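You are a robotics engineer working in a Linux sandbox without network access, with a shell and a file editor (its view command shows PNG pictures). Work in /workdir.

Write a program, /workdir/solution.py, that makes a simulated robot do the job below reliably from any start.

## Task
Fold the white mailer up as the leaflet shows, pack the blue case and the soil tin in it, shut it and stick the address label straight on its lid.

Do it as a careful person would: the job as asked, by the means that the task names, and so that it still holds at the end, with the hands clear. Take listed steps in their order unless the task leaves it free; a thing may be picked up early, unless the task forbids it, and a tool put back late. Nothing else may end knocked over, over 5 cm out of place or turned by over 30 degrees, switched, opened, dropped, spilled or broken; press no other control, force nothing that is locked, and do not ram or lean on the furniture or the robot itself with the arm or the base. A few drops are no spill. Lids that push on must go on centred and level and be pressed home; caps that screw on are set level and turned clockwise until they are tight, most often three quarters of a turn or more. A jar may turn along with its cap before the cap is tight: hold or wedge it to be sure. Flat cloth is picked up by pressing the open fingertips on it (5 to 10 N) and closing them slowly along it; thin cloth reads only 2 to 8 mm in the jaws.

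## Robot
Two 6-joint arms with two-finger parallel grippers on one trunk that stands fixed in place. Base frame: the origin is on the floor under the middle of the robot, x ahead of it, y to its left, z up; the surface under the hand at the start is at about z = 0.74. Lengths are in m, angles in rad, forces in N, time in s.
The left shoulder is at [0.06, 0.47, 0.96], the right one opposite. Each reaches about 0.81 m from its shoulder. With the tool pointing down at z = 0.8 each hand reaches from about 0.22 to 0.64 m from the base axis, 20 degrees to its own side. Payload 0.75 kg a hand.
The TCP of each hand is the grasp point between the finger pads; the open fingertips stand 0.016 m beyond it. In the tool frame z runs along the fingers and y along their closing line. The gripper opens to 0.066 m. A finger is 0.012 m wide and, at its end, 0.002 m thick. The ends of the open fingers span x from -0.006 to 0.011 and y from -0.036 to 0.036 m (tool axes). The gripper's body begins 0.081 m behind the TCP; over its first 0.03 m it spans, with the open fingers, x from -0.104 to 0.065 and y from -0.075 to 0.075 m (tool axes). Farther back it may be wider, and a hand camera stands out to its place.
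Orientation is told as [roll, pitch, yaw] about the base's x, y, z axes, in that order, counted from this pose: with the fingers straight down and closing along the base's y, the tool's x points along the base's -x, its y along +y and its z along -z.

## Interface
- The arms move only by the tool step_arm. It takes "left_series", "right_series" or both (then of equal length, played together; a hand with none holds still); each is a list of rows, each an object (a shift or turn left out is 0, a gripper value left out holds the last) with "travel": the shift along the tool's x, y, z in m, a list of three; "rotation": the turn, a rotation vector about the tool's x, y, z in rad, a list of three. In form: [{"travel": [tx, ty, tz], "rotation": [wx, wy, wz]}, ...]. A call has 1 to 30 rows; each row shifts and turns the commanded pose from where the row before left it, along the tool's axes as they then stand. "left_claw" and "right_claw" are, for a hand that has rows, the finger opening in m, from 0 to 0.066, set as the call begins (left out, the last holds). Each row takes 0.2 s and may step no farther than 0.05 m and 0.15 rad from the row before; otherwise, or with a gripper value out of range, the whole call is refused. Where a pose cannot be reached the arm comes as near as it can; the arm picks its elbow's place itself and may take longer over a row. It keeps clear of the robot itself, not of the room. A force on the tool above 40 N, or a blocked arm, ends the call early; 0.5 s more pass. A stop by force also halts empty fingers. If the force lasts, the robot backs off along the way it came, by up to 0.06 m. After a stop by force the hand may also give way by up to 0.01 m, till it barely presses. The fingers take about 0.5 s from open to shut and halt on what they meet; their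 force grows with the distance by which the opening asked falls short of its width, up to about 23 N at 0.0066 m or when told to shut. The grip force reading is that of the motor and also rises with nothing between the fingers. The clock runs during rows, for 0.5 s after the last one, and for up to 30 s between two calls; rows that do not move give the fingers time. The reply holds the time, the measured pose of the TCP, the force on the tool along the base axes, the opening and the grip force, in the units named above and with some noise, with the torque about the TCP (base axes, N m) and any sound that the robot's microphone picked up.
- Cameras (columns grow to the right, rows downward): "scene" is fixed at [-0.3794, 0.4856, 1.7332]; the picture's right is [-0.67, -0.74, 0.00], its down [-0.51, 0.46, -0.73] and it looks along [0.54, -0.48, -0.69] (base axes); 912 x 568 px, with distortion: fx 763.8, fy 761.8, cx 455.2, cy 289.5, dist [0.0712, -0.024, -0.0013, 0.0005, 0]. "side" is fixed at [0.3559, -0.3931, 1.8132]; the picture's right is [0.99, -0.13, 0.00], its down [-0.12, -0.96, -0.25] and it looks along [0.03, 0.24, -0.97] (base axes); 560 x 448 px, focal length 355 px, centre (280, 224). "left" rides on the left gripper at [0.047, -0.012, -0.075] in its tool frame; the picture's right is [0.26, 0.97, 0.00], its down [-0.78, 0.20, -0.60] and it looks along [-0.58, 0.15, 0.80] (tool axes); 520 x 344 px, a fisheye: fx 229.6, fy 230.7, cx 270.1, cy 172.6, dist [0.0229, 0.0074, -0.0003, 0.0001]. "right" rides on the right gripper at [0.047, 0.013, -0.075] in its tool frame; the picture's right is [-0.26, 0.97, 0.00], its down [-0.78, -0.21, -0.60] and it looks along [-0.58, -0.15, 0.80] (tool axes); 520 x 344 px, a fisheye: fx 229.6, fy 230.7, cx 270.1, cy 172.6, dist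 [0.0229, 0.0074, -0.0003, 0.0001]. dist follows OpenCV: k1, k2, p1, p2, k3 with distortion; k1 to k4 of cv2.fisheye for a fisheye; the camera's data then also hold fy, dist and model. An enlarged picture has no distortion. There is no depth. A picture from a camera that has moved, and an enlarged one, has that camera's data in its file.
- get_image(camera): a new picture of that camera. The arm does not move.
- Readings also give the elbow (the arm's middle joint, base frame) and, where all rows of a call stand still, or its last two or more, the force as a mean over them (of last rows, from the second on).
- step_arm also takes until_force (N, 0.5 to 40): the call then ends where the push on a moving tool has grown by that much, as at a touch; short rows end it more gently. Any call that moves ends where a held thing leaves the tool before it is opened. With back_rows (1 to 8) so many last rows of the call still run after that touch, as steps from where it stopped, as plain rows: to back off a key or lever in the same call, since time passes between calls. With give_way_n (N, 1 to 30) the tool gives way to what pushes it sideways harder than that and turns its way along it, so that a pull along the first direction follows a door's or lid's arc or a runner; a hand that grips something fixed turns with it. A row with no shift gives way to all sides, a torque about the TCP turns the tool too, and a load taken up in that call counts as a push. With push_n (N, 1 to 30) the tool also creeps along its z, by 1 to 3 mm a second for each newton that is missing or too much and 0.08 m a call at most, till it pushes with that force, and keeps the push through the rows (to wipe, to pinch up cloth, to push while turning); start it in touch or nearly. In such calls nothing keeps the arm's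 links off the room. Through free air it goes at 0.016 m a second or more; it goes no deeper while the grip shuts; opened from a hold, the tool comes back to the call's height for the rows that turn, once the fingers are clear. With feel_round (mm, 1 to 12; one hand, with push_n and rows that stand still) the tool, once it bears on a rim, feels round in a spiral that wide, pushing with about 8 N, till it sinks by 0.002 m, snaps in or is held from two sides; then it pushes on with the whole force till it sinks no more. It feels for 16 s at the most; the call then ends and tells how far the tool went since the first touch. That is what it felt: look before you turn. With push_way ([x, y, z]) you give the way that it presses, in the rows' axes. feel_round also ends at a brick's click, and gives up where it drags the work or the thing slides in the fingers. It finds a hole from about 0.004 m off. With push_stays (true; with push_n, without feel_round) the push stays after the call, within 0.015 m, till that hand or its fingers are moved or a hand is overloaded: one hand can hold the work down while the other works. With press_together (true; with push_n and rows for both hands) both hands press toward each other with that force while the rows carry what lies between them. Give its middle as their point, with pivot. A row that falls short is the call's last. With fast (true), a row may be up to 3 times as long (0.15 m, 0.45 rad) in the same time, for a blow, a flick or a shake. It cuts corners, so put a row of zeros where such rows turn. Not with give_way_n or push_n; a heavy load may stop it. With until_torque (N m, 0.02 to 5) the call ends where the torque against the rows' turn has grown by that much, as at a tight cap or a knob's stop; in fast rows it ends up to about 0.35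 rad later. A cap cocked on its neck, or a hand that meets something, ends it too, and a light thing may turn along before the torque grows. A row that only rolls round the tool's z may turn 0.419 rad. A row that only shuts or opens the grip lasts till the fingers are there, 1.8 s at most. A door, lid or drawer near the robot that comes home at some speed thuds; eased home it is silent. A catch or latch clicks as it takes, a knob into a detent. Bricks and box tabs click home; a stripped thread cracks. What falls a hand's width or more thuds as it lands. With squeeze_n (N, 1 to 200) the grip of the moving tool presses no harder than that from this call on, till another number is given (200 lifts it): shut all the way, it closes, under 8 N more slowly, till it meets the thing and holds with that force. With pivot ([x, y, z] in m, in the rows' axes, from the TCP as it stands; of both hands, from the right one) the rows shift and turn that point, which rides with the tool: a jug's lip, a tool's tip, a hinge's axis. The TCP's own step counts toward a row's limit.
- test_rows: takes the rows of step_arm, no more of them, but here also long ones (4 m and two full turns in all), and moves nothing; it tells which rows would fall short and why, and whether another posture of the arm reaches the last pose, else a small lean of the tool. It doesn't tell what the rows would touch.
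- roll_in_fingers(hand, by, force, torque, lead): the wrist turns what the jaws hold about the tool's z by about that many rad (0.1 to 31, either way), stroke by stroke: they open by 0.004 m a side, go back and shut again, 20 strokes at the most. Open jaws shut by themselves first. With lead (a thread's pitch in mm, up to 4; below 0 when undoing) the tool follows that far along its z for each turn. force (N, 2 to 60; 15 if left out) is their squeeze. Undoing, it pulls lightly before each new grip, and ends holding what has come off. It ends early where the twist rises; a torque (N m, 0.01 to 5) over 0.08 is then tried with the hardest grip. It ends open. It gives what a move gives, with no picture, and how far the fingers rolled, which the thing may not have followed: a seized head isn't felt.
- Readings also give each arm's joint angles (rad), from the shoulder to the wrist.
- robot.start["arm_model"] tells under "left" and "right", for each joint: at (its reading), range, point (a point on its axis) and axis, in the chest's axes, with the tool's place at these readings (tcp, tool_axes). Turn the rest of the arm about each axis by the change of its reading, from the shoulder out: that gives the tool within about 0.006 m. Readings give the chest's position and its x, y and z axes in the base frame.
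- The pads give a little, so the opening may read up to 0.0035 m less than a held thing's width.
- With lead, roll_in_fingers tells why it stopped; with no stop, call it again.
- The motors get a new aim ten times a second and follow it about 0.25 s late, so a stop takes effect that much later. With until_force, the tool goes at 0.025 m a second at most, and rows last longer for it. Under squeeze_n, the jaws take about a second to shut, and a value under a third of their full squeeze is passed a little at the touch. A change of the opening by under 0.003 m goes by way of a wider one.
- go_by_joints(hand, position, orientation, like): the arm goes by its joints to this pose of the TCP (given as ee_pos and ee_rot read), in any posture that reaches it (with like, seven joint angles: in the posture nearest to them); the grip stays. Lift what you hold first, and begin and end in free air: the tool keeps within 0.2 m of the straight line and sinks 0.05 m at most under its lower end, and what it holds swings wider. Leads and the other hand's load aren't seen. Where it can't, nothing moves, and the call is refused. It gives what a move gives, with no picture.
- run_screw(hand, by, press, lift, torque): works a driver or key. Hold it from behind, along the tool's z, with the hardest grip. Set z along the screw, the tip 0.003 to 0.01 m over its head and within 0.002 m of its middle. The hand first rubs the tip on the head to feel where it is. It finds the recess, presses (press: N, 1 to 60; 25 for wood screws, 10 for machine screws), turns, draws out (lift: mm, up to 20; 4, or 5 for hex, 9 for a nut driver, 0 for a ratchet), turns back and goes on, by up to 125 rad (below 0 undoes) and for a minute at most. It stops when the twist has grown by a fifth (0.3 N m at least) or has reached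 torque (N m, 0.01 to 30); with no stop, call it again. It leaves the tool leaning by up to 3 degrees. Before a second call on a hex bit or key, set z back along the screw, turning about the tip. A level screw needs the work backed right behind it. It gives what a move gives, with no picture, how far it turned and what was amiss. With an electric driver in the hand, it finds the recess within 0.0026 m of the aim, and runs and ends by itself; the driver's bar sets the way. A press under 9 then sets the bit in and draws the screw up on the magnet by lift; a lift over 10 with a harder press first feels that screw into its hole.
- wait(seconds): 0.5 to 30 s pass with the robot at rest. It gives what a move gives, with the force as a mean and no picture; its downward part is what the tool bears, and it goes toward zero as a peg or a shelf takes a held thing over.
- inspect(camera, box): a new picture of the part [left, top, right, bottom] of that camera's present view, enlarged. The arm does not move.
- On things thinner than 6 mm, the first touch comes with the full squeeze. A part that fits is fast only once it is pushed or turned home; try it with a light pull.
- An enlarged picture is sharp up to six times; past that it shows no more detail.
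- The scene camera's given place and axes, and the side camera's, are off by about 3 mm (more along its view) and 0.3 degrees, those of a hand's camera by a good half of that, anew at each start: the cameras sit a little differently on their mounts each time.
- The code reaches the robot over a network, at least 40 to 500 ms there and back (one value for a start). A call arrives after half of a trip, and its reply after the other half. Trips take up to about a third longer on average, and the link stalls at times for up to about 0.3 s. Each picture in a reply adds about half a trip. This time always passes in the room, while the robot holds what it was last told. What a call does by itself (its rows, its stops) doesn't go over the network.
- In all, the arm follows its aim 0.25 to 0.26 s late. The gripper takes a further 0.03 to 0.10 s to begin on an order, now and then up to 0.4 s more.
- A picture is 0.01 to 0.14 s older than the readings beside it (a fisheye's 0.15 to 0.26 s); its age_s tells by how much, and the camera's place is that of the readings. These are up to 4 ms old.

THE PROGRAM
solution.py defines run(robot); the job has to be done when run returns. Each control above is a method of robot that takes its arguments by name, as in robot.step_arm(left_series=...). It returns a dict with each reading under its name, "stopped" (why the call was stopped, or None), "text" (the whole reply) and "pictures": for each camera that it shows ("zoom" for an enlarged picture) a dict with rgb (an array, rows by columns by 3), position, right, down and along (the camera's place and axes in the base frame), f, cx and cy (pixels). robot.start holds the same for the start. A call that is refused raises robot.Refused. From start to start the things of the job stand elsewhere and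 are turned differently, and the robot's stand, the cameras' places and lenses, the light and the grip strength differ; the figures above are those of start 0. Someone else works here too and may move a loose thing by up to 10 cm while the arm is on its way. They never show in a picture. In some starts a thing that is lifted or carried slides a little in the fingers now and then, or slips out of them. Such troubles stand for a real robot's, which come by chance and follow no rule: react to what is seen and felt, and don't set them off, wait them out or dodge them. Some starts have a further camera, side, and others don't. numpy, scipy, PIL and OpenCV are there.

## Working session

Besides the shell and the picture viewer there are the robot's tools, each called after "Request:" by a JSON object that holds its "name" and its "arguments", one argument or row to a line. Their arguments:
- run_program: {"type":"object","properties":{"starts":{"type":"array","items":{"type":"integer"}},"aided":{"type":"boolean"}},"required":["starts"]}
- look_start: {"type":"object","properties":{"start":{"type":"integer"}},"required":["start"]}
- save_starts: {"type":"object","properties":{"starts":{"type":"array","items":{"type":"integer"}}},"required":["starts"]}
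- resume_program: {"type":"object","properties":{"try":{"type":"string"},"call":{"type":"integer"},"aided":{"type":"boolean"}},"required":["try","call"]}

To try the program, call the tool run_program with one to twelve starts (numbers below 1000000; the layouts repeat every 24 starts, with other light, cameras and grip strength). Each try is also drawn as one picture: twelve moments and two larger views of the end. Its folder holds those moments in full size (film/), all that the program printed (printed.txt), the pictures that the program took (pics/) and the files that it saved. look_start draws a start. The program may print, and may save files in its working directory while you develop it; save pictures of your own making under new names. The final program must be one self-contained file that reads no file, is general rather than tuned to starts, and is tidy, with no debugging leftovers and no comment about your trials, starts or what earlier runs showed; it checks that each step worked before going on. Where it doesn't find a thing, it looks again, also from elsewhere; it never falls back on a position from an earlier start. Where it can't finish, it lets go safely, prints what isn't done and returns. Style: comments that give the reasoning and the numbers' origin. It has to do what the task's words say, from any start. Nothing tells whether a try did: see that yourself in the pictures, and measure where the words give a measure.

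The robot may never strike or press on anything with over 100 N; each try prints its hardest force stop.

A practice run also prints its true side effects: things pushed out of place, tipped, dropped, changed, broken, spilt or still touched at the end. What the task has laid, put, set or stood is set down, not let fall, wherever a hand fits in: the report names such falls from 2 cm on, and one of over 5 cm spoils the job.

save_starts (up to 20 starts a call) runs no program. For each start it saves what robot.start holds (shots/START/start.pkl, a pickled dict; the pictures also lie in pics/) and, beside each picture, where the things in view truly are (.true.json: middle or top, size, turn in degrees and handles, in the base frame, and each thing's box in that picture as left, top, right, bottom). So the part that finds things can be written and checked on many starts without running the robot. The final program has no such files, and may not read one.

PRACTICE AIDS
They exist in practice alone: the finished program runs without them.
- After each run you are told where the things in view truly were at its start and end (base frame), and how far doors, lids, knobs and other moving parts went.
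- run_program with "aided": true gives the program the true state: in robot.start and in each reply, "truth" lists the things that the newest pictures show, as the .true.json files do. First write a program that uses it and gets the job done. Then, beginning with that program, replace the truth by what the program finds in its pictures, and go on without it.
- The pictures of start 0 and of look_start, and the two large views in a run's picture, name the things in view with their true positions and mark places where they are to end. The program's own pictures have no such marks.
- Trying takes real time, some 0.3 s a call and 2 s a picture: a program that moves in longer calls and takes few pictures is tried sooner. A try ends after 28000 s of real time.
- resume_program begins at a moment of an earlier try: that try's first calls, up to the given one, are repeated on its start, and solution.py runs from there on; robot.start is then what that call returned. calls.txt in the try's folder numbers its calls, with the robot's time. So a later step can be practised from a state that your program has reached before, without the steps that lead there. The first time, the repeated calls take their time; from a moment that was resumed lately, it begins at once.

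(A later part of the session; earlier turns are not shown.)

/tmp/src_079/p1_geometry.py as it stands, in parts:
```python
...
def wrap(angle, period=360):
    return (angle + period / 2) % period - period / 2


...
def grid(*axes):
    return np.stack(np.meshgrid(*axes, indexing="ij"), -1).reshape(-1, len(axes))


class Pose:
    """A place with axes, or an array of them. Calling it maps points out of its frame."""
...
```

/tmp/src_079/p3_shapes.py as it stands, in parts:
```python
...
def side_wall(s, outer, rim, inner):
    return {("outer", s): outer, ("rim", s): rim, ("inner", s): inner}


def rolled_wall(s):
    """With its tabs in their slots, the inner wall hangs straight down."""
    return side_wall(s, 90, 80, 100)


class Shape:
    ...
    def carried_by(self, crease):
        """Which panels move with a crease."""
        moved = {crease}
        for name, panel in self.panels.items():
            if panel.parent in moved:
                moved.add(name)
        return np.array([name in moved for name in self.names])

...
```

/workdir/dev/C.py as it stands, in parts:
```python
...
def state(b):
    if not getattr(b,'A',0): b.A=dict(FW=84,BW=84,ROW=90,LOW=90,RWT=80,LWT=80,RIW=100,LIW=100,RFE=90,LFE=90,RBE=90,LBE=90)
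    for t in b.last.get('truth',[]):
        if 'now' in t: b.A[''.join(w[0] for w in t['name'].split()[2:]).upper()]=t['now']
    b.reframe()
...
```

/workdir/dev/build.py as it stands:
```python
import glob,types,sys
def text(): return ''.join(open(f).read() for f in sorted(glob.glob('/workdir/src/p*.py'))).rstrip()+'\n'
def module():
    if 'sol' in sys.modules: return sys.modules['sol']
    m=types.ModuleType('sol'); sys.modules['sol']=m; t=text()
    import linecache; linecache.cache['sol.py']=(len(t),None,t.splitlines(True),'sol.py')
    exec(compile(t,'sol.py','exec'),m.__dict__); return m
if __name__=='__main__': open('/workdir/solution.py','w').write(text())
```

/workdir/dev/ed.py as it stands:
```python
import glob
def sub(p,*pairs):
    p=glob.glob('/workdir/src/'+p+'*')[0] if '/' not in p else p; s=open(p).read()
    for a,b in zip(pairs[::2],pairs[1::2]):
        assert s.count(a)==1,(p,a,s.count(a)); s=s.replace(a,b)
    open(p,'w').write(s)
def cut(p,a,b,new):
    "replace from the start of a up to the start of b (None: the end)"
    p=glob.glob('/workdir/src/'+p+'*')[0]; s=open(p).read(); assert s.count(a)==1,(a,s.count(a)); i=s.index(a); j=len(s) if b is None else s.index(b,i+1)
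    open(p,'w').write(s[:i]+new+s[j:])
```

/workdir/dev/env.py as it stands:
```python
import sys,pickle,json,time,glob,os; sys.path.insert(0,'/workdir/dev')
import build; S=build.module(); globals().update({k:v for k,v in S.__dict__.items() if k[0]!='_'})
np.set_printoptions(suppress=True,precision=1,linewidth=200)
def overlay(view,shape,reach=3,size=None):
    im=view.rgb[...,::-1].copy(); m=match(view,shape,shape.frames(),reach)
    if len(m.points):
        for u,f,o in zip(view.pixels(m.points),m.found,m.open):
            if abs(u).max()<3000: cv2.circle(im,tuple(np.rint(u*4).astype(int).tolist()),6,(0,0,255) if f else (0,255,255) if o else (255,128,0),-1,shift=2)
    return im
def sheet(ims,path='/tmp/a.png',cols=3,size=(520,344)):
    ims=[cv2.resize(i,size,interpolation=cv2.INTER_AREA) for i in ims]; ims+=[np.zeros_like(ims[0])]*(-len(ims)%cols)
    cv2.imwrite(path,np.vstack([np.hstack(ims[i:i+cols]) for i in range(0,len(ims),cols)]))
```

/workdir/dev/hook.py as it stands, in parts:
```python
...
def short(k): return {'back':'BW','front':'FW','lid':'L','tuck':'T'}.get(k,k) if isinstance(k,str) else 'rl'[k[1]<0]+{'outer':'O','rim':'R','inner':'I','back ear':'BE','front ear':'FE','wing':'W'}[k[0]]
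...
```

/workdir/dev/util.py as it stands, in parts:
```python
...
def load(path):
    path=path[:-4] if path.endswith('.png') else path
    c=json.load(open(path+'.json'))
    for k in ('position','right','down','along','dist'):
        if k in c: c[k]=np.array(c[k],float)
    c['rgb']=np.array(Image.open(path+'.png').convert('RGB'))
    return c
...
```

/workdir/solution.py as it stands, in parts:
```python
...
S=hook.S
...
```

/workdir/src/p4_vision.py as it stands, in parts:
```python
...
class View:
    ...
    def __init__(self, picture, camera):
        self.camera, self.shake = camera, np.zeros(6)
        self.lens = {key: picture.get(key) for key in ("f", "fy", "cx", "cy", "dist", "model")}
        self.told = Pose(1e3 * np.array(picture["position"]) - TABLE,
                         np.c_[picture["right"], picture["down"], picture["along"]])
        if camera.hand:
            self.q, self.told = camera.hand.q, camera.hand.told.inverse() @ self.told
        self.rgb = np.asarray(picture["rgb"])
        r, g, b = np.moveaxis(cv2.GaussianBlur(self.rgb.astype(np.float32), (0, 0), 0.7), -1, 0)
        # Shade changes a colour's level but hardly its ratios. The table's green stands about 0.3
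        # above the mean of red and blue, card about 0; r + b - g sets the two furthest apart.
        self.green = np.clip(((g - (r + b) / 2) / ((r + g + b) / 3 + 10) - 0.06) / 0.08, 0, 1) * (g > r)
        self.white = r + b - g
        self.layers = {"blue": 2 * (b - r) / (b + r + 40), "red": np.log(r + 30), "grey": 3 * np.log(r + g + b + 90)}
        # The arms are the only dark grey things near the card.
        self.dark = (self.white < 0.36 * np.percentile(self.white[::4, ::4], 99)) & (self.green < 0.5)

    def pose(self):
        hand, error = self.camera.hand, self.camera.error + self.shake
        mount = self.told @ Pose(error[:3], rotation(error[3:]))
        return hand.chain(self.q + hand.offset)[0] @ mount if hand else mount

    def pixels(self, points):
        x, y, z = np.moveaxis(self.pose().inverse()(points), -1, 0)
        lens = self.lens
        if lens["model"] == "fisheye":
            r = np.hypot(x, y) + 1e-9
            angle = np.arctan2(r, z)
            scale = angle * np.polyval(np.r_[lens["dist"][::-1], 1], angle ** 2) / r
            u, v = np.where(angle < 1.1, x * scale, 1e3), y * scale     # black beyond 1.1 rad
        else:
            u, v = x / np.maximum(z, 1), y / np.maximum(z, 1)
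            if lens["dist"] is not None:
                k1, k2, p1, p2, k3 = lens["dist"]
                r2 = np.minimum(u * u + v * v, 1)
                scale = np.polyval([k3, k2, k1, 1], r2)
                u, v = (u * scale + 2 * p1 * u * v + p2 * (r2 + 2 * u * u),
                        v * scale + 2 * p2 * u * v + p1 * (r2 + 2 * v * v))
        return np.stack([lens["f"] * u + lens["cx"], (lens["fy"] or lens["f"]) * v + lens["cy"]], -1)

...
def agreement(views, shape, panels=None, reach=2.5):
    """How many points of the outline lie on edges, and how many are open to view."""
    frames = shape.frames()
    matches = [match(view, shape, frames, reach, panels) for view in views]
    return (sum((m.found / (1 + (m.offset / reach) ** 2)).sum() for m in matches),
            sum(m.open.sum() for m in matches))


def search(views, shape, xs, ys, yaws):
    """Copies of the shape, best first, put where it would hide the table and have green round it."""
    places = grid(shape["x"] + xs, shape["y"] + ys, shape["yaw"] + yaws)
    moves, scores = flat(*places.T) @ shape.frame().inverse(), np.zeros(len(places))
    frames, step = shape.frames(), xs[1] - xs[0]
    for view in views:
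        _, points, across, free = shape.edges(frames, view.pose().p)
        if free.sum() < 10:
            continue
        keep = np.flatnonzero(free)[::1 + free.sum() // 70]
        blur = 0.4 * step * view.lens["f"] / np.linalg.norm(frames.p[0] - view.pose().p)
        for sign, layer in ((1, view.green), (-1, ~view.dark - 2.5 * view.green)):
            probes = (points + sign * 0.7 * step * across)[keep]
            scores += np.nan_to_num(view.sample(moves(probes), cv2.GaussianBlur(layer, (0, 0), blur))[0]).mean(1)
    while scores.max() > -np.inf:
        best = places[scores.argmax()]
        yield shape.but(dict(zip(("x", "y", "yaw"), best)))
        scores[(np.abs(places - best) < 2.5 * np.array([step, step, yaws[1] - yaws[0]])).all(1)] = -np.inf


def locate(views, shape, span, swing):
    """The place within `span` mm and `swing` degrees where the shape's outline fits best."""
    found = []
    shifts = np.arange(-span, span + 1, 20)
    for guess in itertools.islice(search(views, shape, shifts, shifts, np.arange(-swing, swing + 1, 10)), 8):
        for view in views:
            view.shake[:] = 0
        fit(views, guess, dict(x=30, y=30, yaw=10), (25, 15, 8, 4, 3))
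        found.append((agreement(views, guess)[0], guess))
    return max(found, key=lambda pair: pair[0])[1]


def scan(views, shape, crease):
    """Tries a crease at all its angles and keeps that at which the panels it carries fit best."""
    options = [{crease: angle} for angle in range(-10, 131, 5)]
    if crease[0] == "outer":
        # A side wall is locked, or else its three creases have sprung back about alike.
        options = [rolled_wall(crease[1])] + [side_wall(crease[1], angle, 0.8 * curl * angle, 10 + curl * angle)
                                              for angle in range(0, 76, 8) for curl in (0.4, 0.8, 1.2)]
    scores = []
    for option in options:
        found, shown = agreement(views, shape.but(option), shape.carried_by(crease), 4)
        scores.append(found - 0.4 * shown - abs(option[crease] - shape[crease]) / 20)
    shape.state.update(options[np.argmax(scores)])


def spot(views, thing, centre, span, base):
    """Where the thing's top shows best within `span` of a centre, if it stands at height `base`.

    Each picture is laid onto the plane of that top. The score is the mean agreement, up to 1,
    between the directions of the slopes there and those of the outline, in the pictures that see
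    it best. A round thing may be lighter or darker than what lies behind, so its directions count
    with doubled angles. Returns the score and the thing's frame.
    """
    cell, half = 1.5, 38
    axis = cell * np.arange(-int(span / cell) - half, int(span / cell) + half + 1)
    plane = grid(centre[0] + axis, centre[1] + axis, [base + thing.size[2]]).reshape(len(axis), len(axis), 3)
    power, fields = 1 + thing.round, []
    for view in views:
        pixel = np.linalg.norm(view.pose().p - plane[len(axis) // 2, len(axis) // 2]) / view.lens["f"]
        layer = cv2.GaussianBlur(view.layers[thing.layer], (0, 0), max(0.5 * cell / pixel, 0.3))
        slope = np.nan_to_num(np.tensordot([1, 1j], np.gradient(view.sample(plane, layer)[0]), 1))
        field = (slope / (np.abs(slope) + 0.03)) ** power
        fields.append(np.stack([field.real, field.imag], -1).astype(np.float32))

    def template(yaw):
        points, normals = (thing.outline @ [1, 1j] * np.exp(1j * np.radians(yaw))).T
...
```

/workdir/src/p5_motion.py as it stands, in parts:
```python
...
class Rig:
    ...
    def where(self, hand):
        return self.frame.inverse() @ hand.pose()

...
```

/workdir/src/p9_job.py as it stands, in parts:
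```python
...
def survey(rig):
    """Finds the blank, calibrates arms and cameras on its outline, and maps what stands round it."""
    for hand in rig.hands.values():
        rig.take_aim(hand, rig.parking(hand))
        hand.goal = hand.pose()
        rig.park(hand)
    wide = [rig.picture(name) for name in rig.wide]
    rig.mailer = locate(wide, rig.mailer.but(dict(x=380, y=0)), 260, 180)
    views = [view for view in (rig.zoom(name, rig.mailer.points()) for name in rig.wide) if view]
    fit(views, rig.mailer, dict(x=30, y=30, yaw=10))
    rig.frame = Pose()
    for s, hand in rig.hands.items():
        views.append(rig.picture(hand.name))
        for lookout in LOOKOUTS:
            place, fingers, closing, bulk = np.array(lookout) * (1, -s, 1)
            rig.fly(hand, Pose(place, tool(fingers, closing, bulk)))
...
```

View /tmp/a.png

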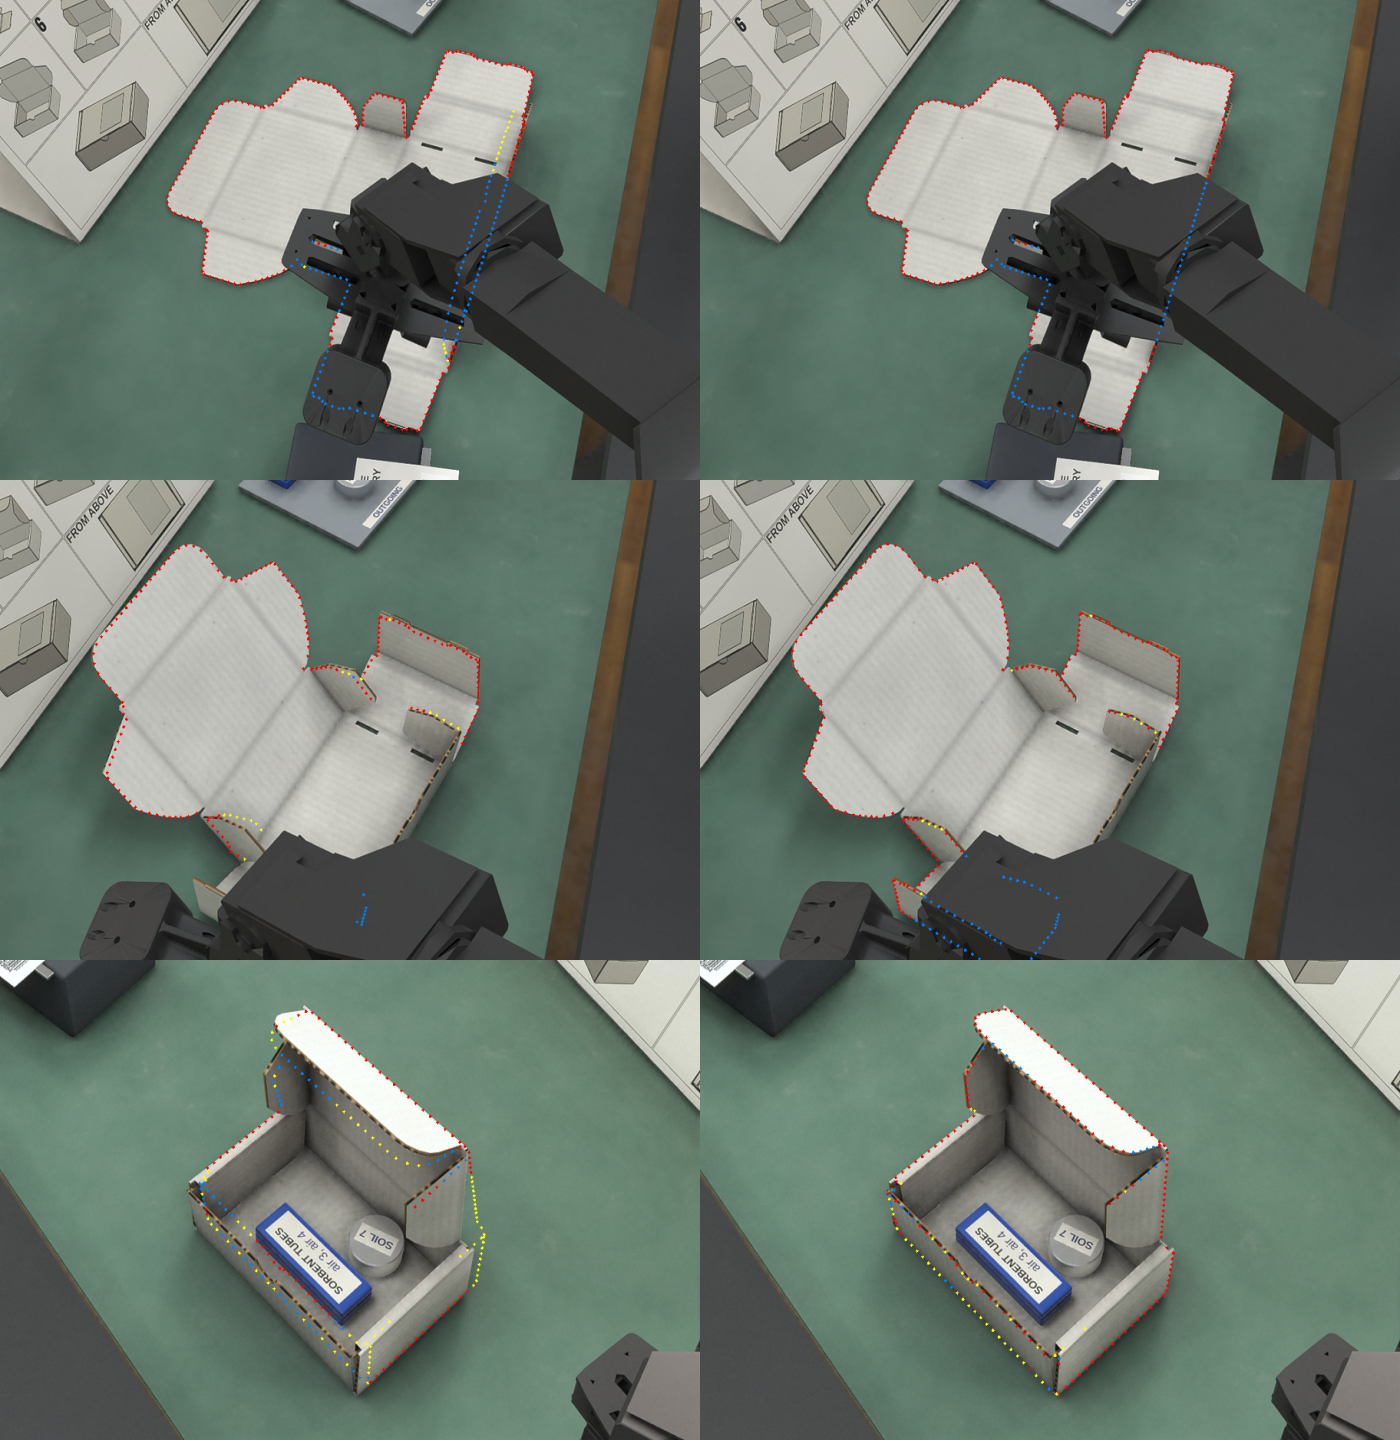

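```bash
cd /workdir; python - <<'E'
import sys; sys.path.insert(0,'dev')
from ed import *
sub('p4',"""        self.dark = (self.white < 0.36 * np.percentile(self.white[::4, ::4], 99)) & (self.green < 0.5)
""","""        self.dark = (self.white < 0.36 * np.percentile(self.white[::4, ::4], 99)) & (self.green < 0.5)
        if self.lens["model"] == "fisheye":     # its picture fades to black at 1.1 rad from the middle
            rows, columns = np.indices(r.shape)
            rim = np.hypot(columns - self.lens["cx"], rows - self.lens["cy"]) > 1.14 * self.lens["f"]
            self.dark[rim], self.green[rim] = True, 0
        self.card = (~self.dark - 2.5 * self.green).astype(np.float32)      # for or against card lying there
""",
"u, v = np.where(angle < 1.1, x * scale, 1e3), y * scale     # black beyond 1.1 rad","u, v = x * scale, y * scale",
"(-1, ~view.dark - 2.5 * view.green)","(-1, view.card)")
cut('p4',"def search(","def search(".replace("search(","search(")[:0]+"    places = grid(shape",'''def merit(views, shape, panels=None, reach=2.5):
    """Rates a shape by its outline, and by how well its silhouette covers card and spares the table.

    The silhouette still counts where an edge is in shade or behind an arm. 60 square mm of it
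    weigh as much as one point of the outline.
    """
    found, shown = agreement(views, shape, panels, reach)
    frames, index, area = shape.frames(), shape.rim[:, 0].astype(int), 0
    outline = (frames[index] @ Pose(shape.rim[:, 2:5])).p
    for view in views:
        mask, pixels = np.zeros(view.card.shape, np.uint8), np.rint(view.pixels(outline)).astype(np.int32)
        for polygon in np.split(pixels, np.flatnonzero(np.diff(index)) + 1):
            cv2.fillPoly(mask, [polygon], 1)
        pixel = np.linalg.norm(frames.p[0] - view.pose().p) / view.lens["f"]
        area += cv2.mean(view.card, mask)[0] * cv2.countNonZero(mask) * pixel ** 2
    return found - 0.5 * shown + area / AREA


AREA = 60


def search(views, shape, xs, ys, yaws):
    """Copies of the shape, best first, put where it would hide the table and have green round it."""
''')
cut('p4',"def locate(","def spot(",'''def scan(views, shape, crease):
    """Tries a crease at all its angles. To win, another angle must be clearly better than the present one."""
    options = [{crease: angle} for angle in range(-10, 131, 5)]
    if crease[0] == "outer":
        # A side wall is locked, or else its three creases have sprung back about alike.
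        options = [rolled_wall(crease[1])] + [side_wall(crease[1], angle, rim * angle, 10 + inner * angle)
                                              for angle in range(0, 76, 8) for rim, inner in ((0.6, 0.2), (0.85, 1.1), (0, 2.4))]
    panels = shape.carried_by(crease)
    scores = [merit(views, shape.but(option), panels, 4) - min(abs(option[crease] - shape[crease]) / 3, 5) for option in options]
    shape.state.update(options[np.argmax(scores)])


def measure(views, shape, creases=(), span=0, swing=0):
    """The shape with its place and some creases fitted; a place is sought within `span` mm and `swing` degrees."""
    guesses = [shape.but({})]
    if span:
        shifts = np.arange(-span, span + 1, min(span / 4, 20))
        guesses += itertools.islice(search(views, shape, shifts, shifts, np.arange(-swing, swing + 1, min(swing / 4, 10))),
                                    3 if span < 100 else 8)
    for guess in guesses:
        for view in views:
            view.shake[:] = 0
        fit(views, guess, dict(x=20, y=20, yaw=7), (25, 15, 8, 4) if span > 100 else (12, 7, 4))
    guesses = sorted(guesses, key=lambda guess: -merit(views, guess))[:2]
    # A crease far from what is expected would drag the place along, so the old place gets its chance too.
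    for guess in guesses + [shape.but({})] * bool(span and creases):
        for crease in creases:
            scan(views, guess, crease)
        fit(views, guess, {**dict(x=15, y=15, yaw=5), **dict.fromkeys(creases, 5)}, (7, 4, 3))
        guesses.append(guess)
    return max(guesses, key=lambda guess: merit(views, guess))


''')
sub('p9',"locate(wide, rig.mailer.but(dict(x=380, y=0)), 260, 180)","measure(wide, rig.mailer.but(dict(x=380, y=0)), span=260, swing=180)")
E
cat > dev/look_test.py <<'E'
import sys; sys.path.insert(0,'/workdir/dev')
from env import *; import hook
from multiprocessing import Pool
def one(run):
    fs=sorted(glob.glob(f'/workdir/runs/{run}/look*.pkl'),key=lambda f:int(f.split('look')[-1][:-4])); g=None; out=[]; cpu=0; E=[]
    for f in fs:
        d=pickle.load(open(f,'rb')); views=d['views']; cr=d['creases']; pl=lambda m:np.array([m['x'],m['y'],m['yaw']])
        if d['place'] is None: continue
        if g is None: g=wrap(pl(d['got'])-d['place'],np.array([1e4,1e4,360]))
        if not views: continue
        t0=time.process_time(); m=measure(views,d['prior'],cr); a,b=agreement(views,m); mode=0
        if a<.8*b or any(abs(m[c]-d['prior'][c])>8 for c in cr): m=measure(views,d['prior'],cr,40,20); mode=1; a,b=agreement(views,m)
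        cpu+=time.process_time()-t0
        e=wrap(pl(m)-d['place']-g,np.array([1e4,1e4,360])); E.append(e)
        bad=[f'{hook.short(c)}={m[c]:.0f}({d["T"][c][0]:.0f}; prior {d["prior"][c]:.0f})' for c in cr if c in d['T'] and d['T'][c][1]>=d['n']-6 and abs(m[c]-d['T'][c][0])>4.5]
        if bad or (abs(e)>(5,5,2)).any() or a<.5*b: out.append(f'  {run} {d["n"]} v{len(views)} mode{mode} {e} {a:.0f}/{b} '+' '.join(bad))
    return f'{run}: {len(E)} looks rms {np.sqrt(np.mean(np.square(E),0))} cpu {cpu:.0f}\n'+''.join(o+'\n' for o in out)
if __name__=='__main__':
    if os.environ.get('AREA'): S.AREA=float(os.environ['AREA'])
    runs=[os.path.basename(d) for a in sys.argv[1:] for d in sorted(glob.glob(f'/workdir/runs/{a}*'))]
    with Pool(2) as p:
        for o in p.imap(one,runs): print(o,end='')
E
time OMP_NUM_THREADS=1 python dev/look_test.py 079 081 082
```

```text
079_start12: 72 looks rms [0.7 0.8 0.3] cpu 37
079_start14: 21 looks rms [0.4 0.3 0.2] cpu 7
079_start3: 19 looks rms [0.6 0.4 0.1] cpu 6
079_start8: 40 looks rms [4.9 5.2 1.8] cpu 33
  079_start8 55 v1 mode1 [-0.   0.6 -0. ] 175/221 rBE=-10(14; prior 10)
  079_start8 233 v1 mode1 [ 0.3  0.9 -0.2] 151/157 FW=75(82; prior 84)
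  079_start8 339 v5 mode1 [ 29.3 -32.6  11.7] 79/710 BW=-10(42; prior 89) rO=90(0; prior 0)
  079_start8 352 v11 mode1 [-9.   3.1  0. ] 471/1392 
081_start1: 42 looks rms [1.6 6.  0.4] cpu 17
  081_start1 267 v1 mode1 [-1.7 -0.4 -1.2] 80/173 
  081_start1 295 v1 mode1 [ 3.6 38.1 -1.2] 101/242 BW=58(46; prior 89) rO=17(0; prior 0) lO=70(24; prior 0)
  081_start1 341 v1 mode1 [-6.5 -1.3  0.2] 98/152 
  081_start1 344 v2 mode1 [-5.1 -4.8  0.4] 138/242 
  081_start1 368 v1 mode1 [-2.6 -2.   0.1] 108/169 rO=28(23; prior 0) lO=40(22; prior 75)
081_start13: 37 looks rms [0.3 0.4 0.1] cpu 8
081_start16: 21 looks rms [0.5 0.8 0.1] cpu 5
081_start6: 37 looks rms [2.5 1.6 2.1] cpu 39
  081_start6 334 v9 mode1 [ 6.8  1.4 -8.9] 233/1160 BW=9(44; prior 87)
  081_start6 345 v10 mode1 [-2.   6.7 -3.5] 183/904 
  081_start6 364 v10 mode1 [ 9.8  3.  -7.5] 186/1100 
  081_start6 378 v11 mode1 [ 8.1  2.7 -3.9] 375/1198 
082_start14: 13 looks rms [5.3 0.7 1. ] cpu 18
  082_start14 209 v5 mode1 [-14.8   0.5   3.6] 206/604 
  082_start14 287 v1 mode0 [-1.5 -0.4 -0.6] 137/162 T=61(56; prior 54)
  082_start14 346 v1 mode1 [12.   1.3  0.1] 72/151 L=19(3; prior 22)
  082_start14 359 v11 mode1 [-1.1 -0.4  0.2] 318/853 
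  082_start14 371 v1 mode1 [-0.5 -0.7 -0.1] 105/172 L=21(10; prior 22)
real	1m46.537s
user	3m8.890s
sys	0m0.974s
```

```bash
cd /workdir; wc -l src/*.py
```

```text
  140 src/p1_geometry.py
  143 src/p2_arm.py
  194 src/p3_shapes.py
  269 src/p4_vision.py
  273 src/p5_motion.py
  299 src/p6_folding.py
  310 src/p7_closing.py
  208 src/p8_planning.py
  158 src/p9_job.py
 1994 total
```

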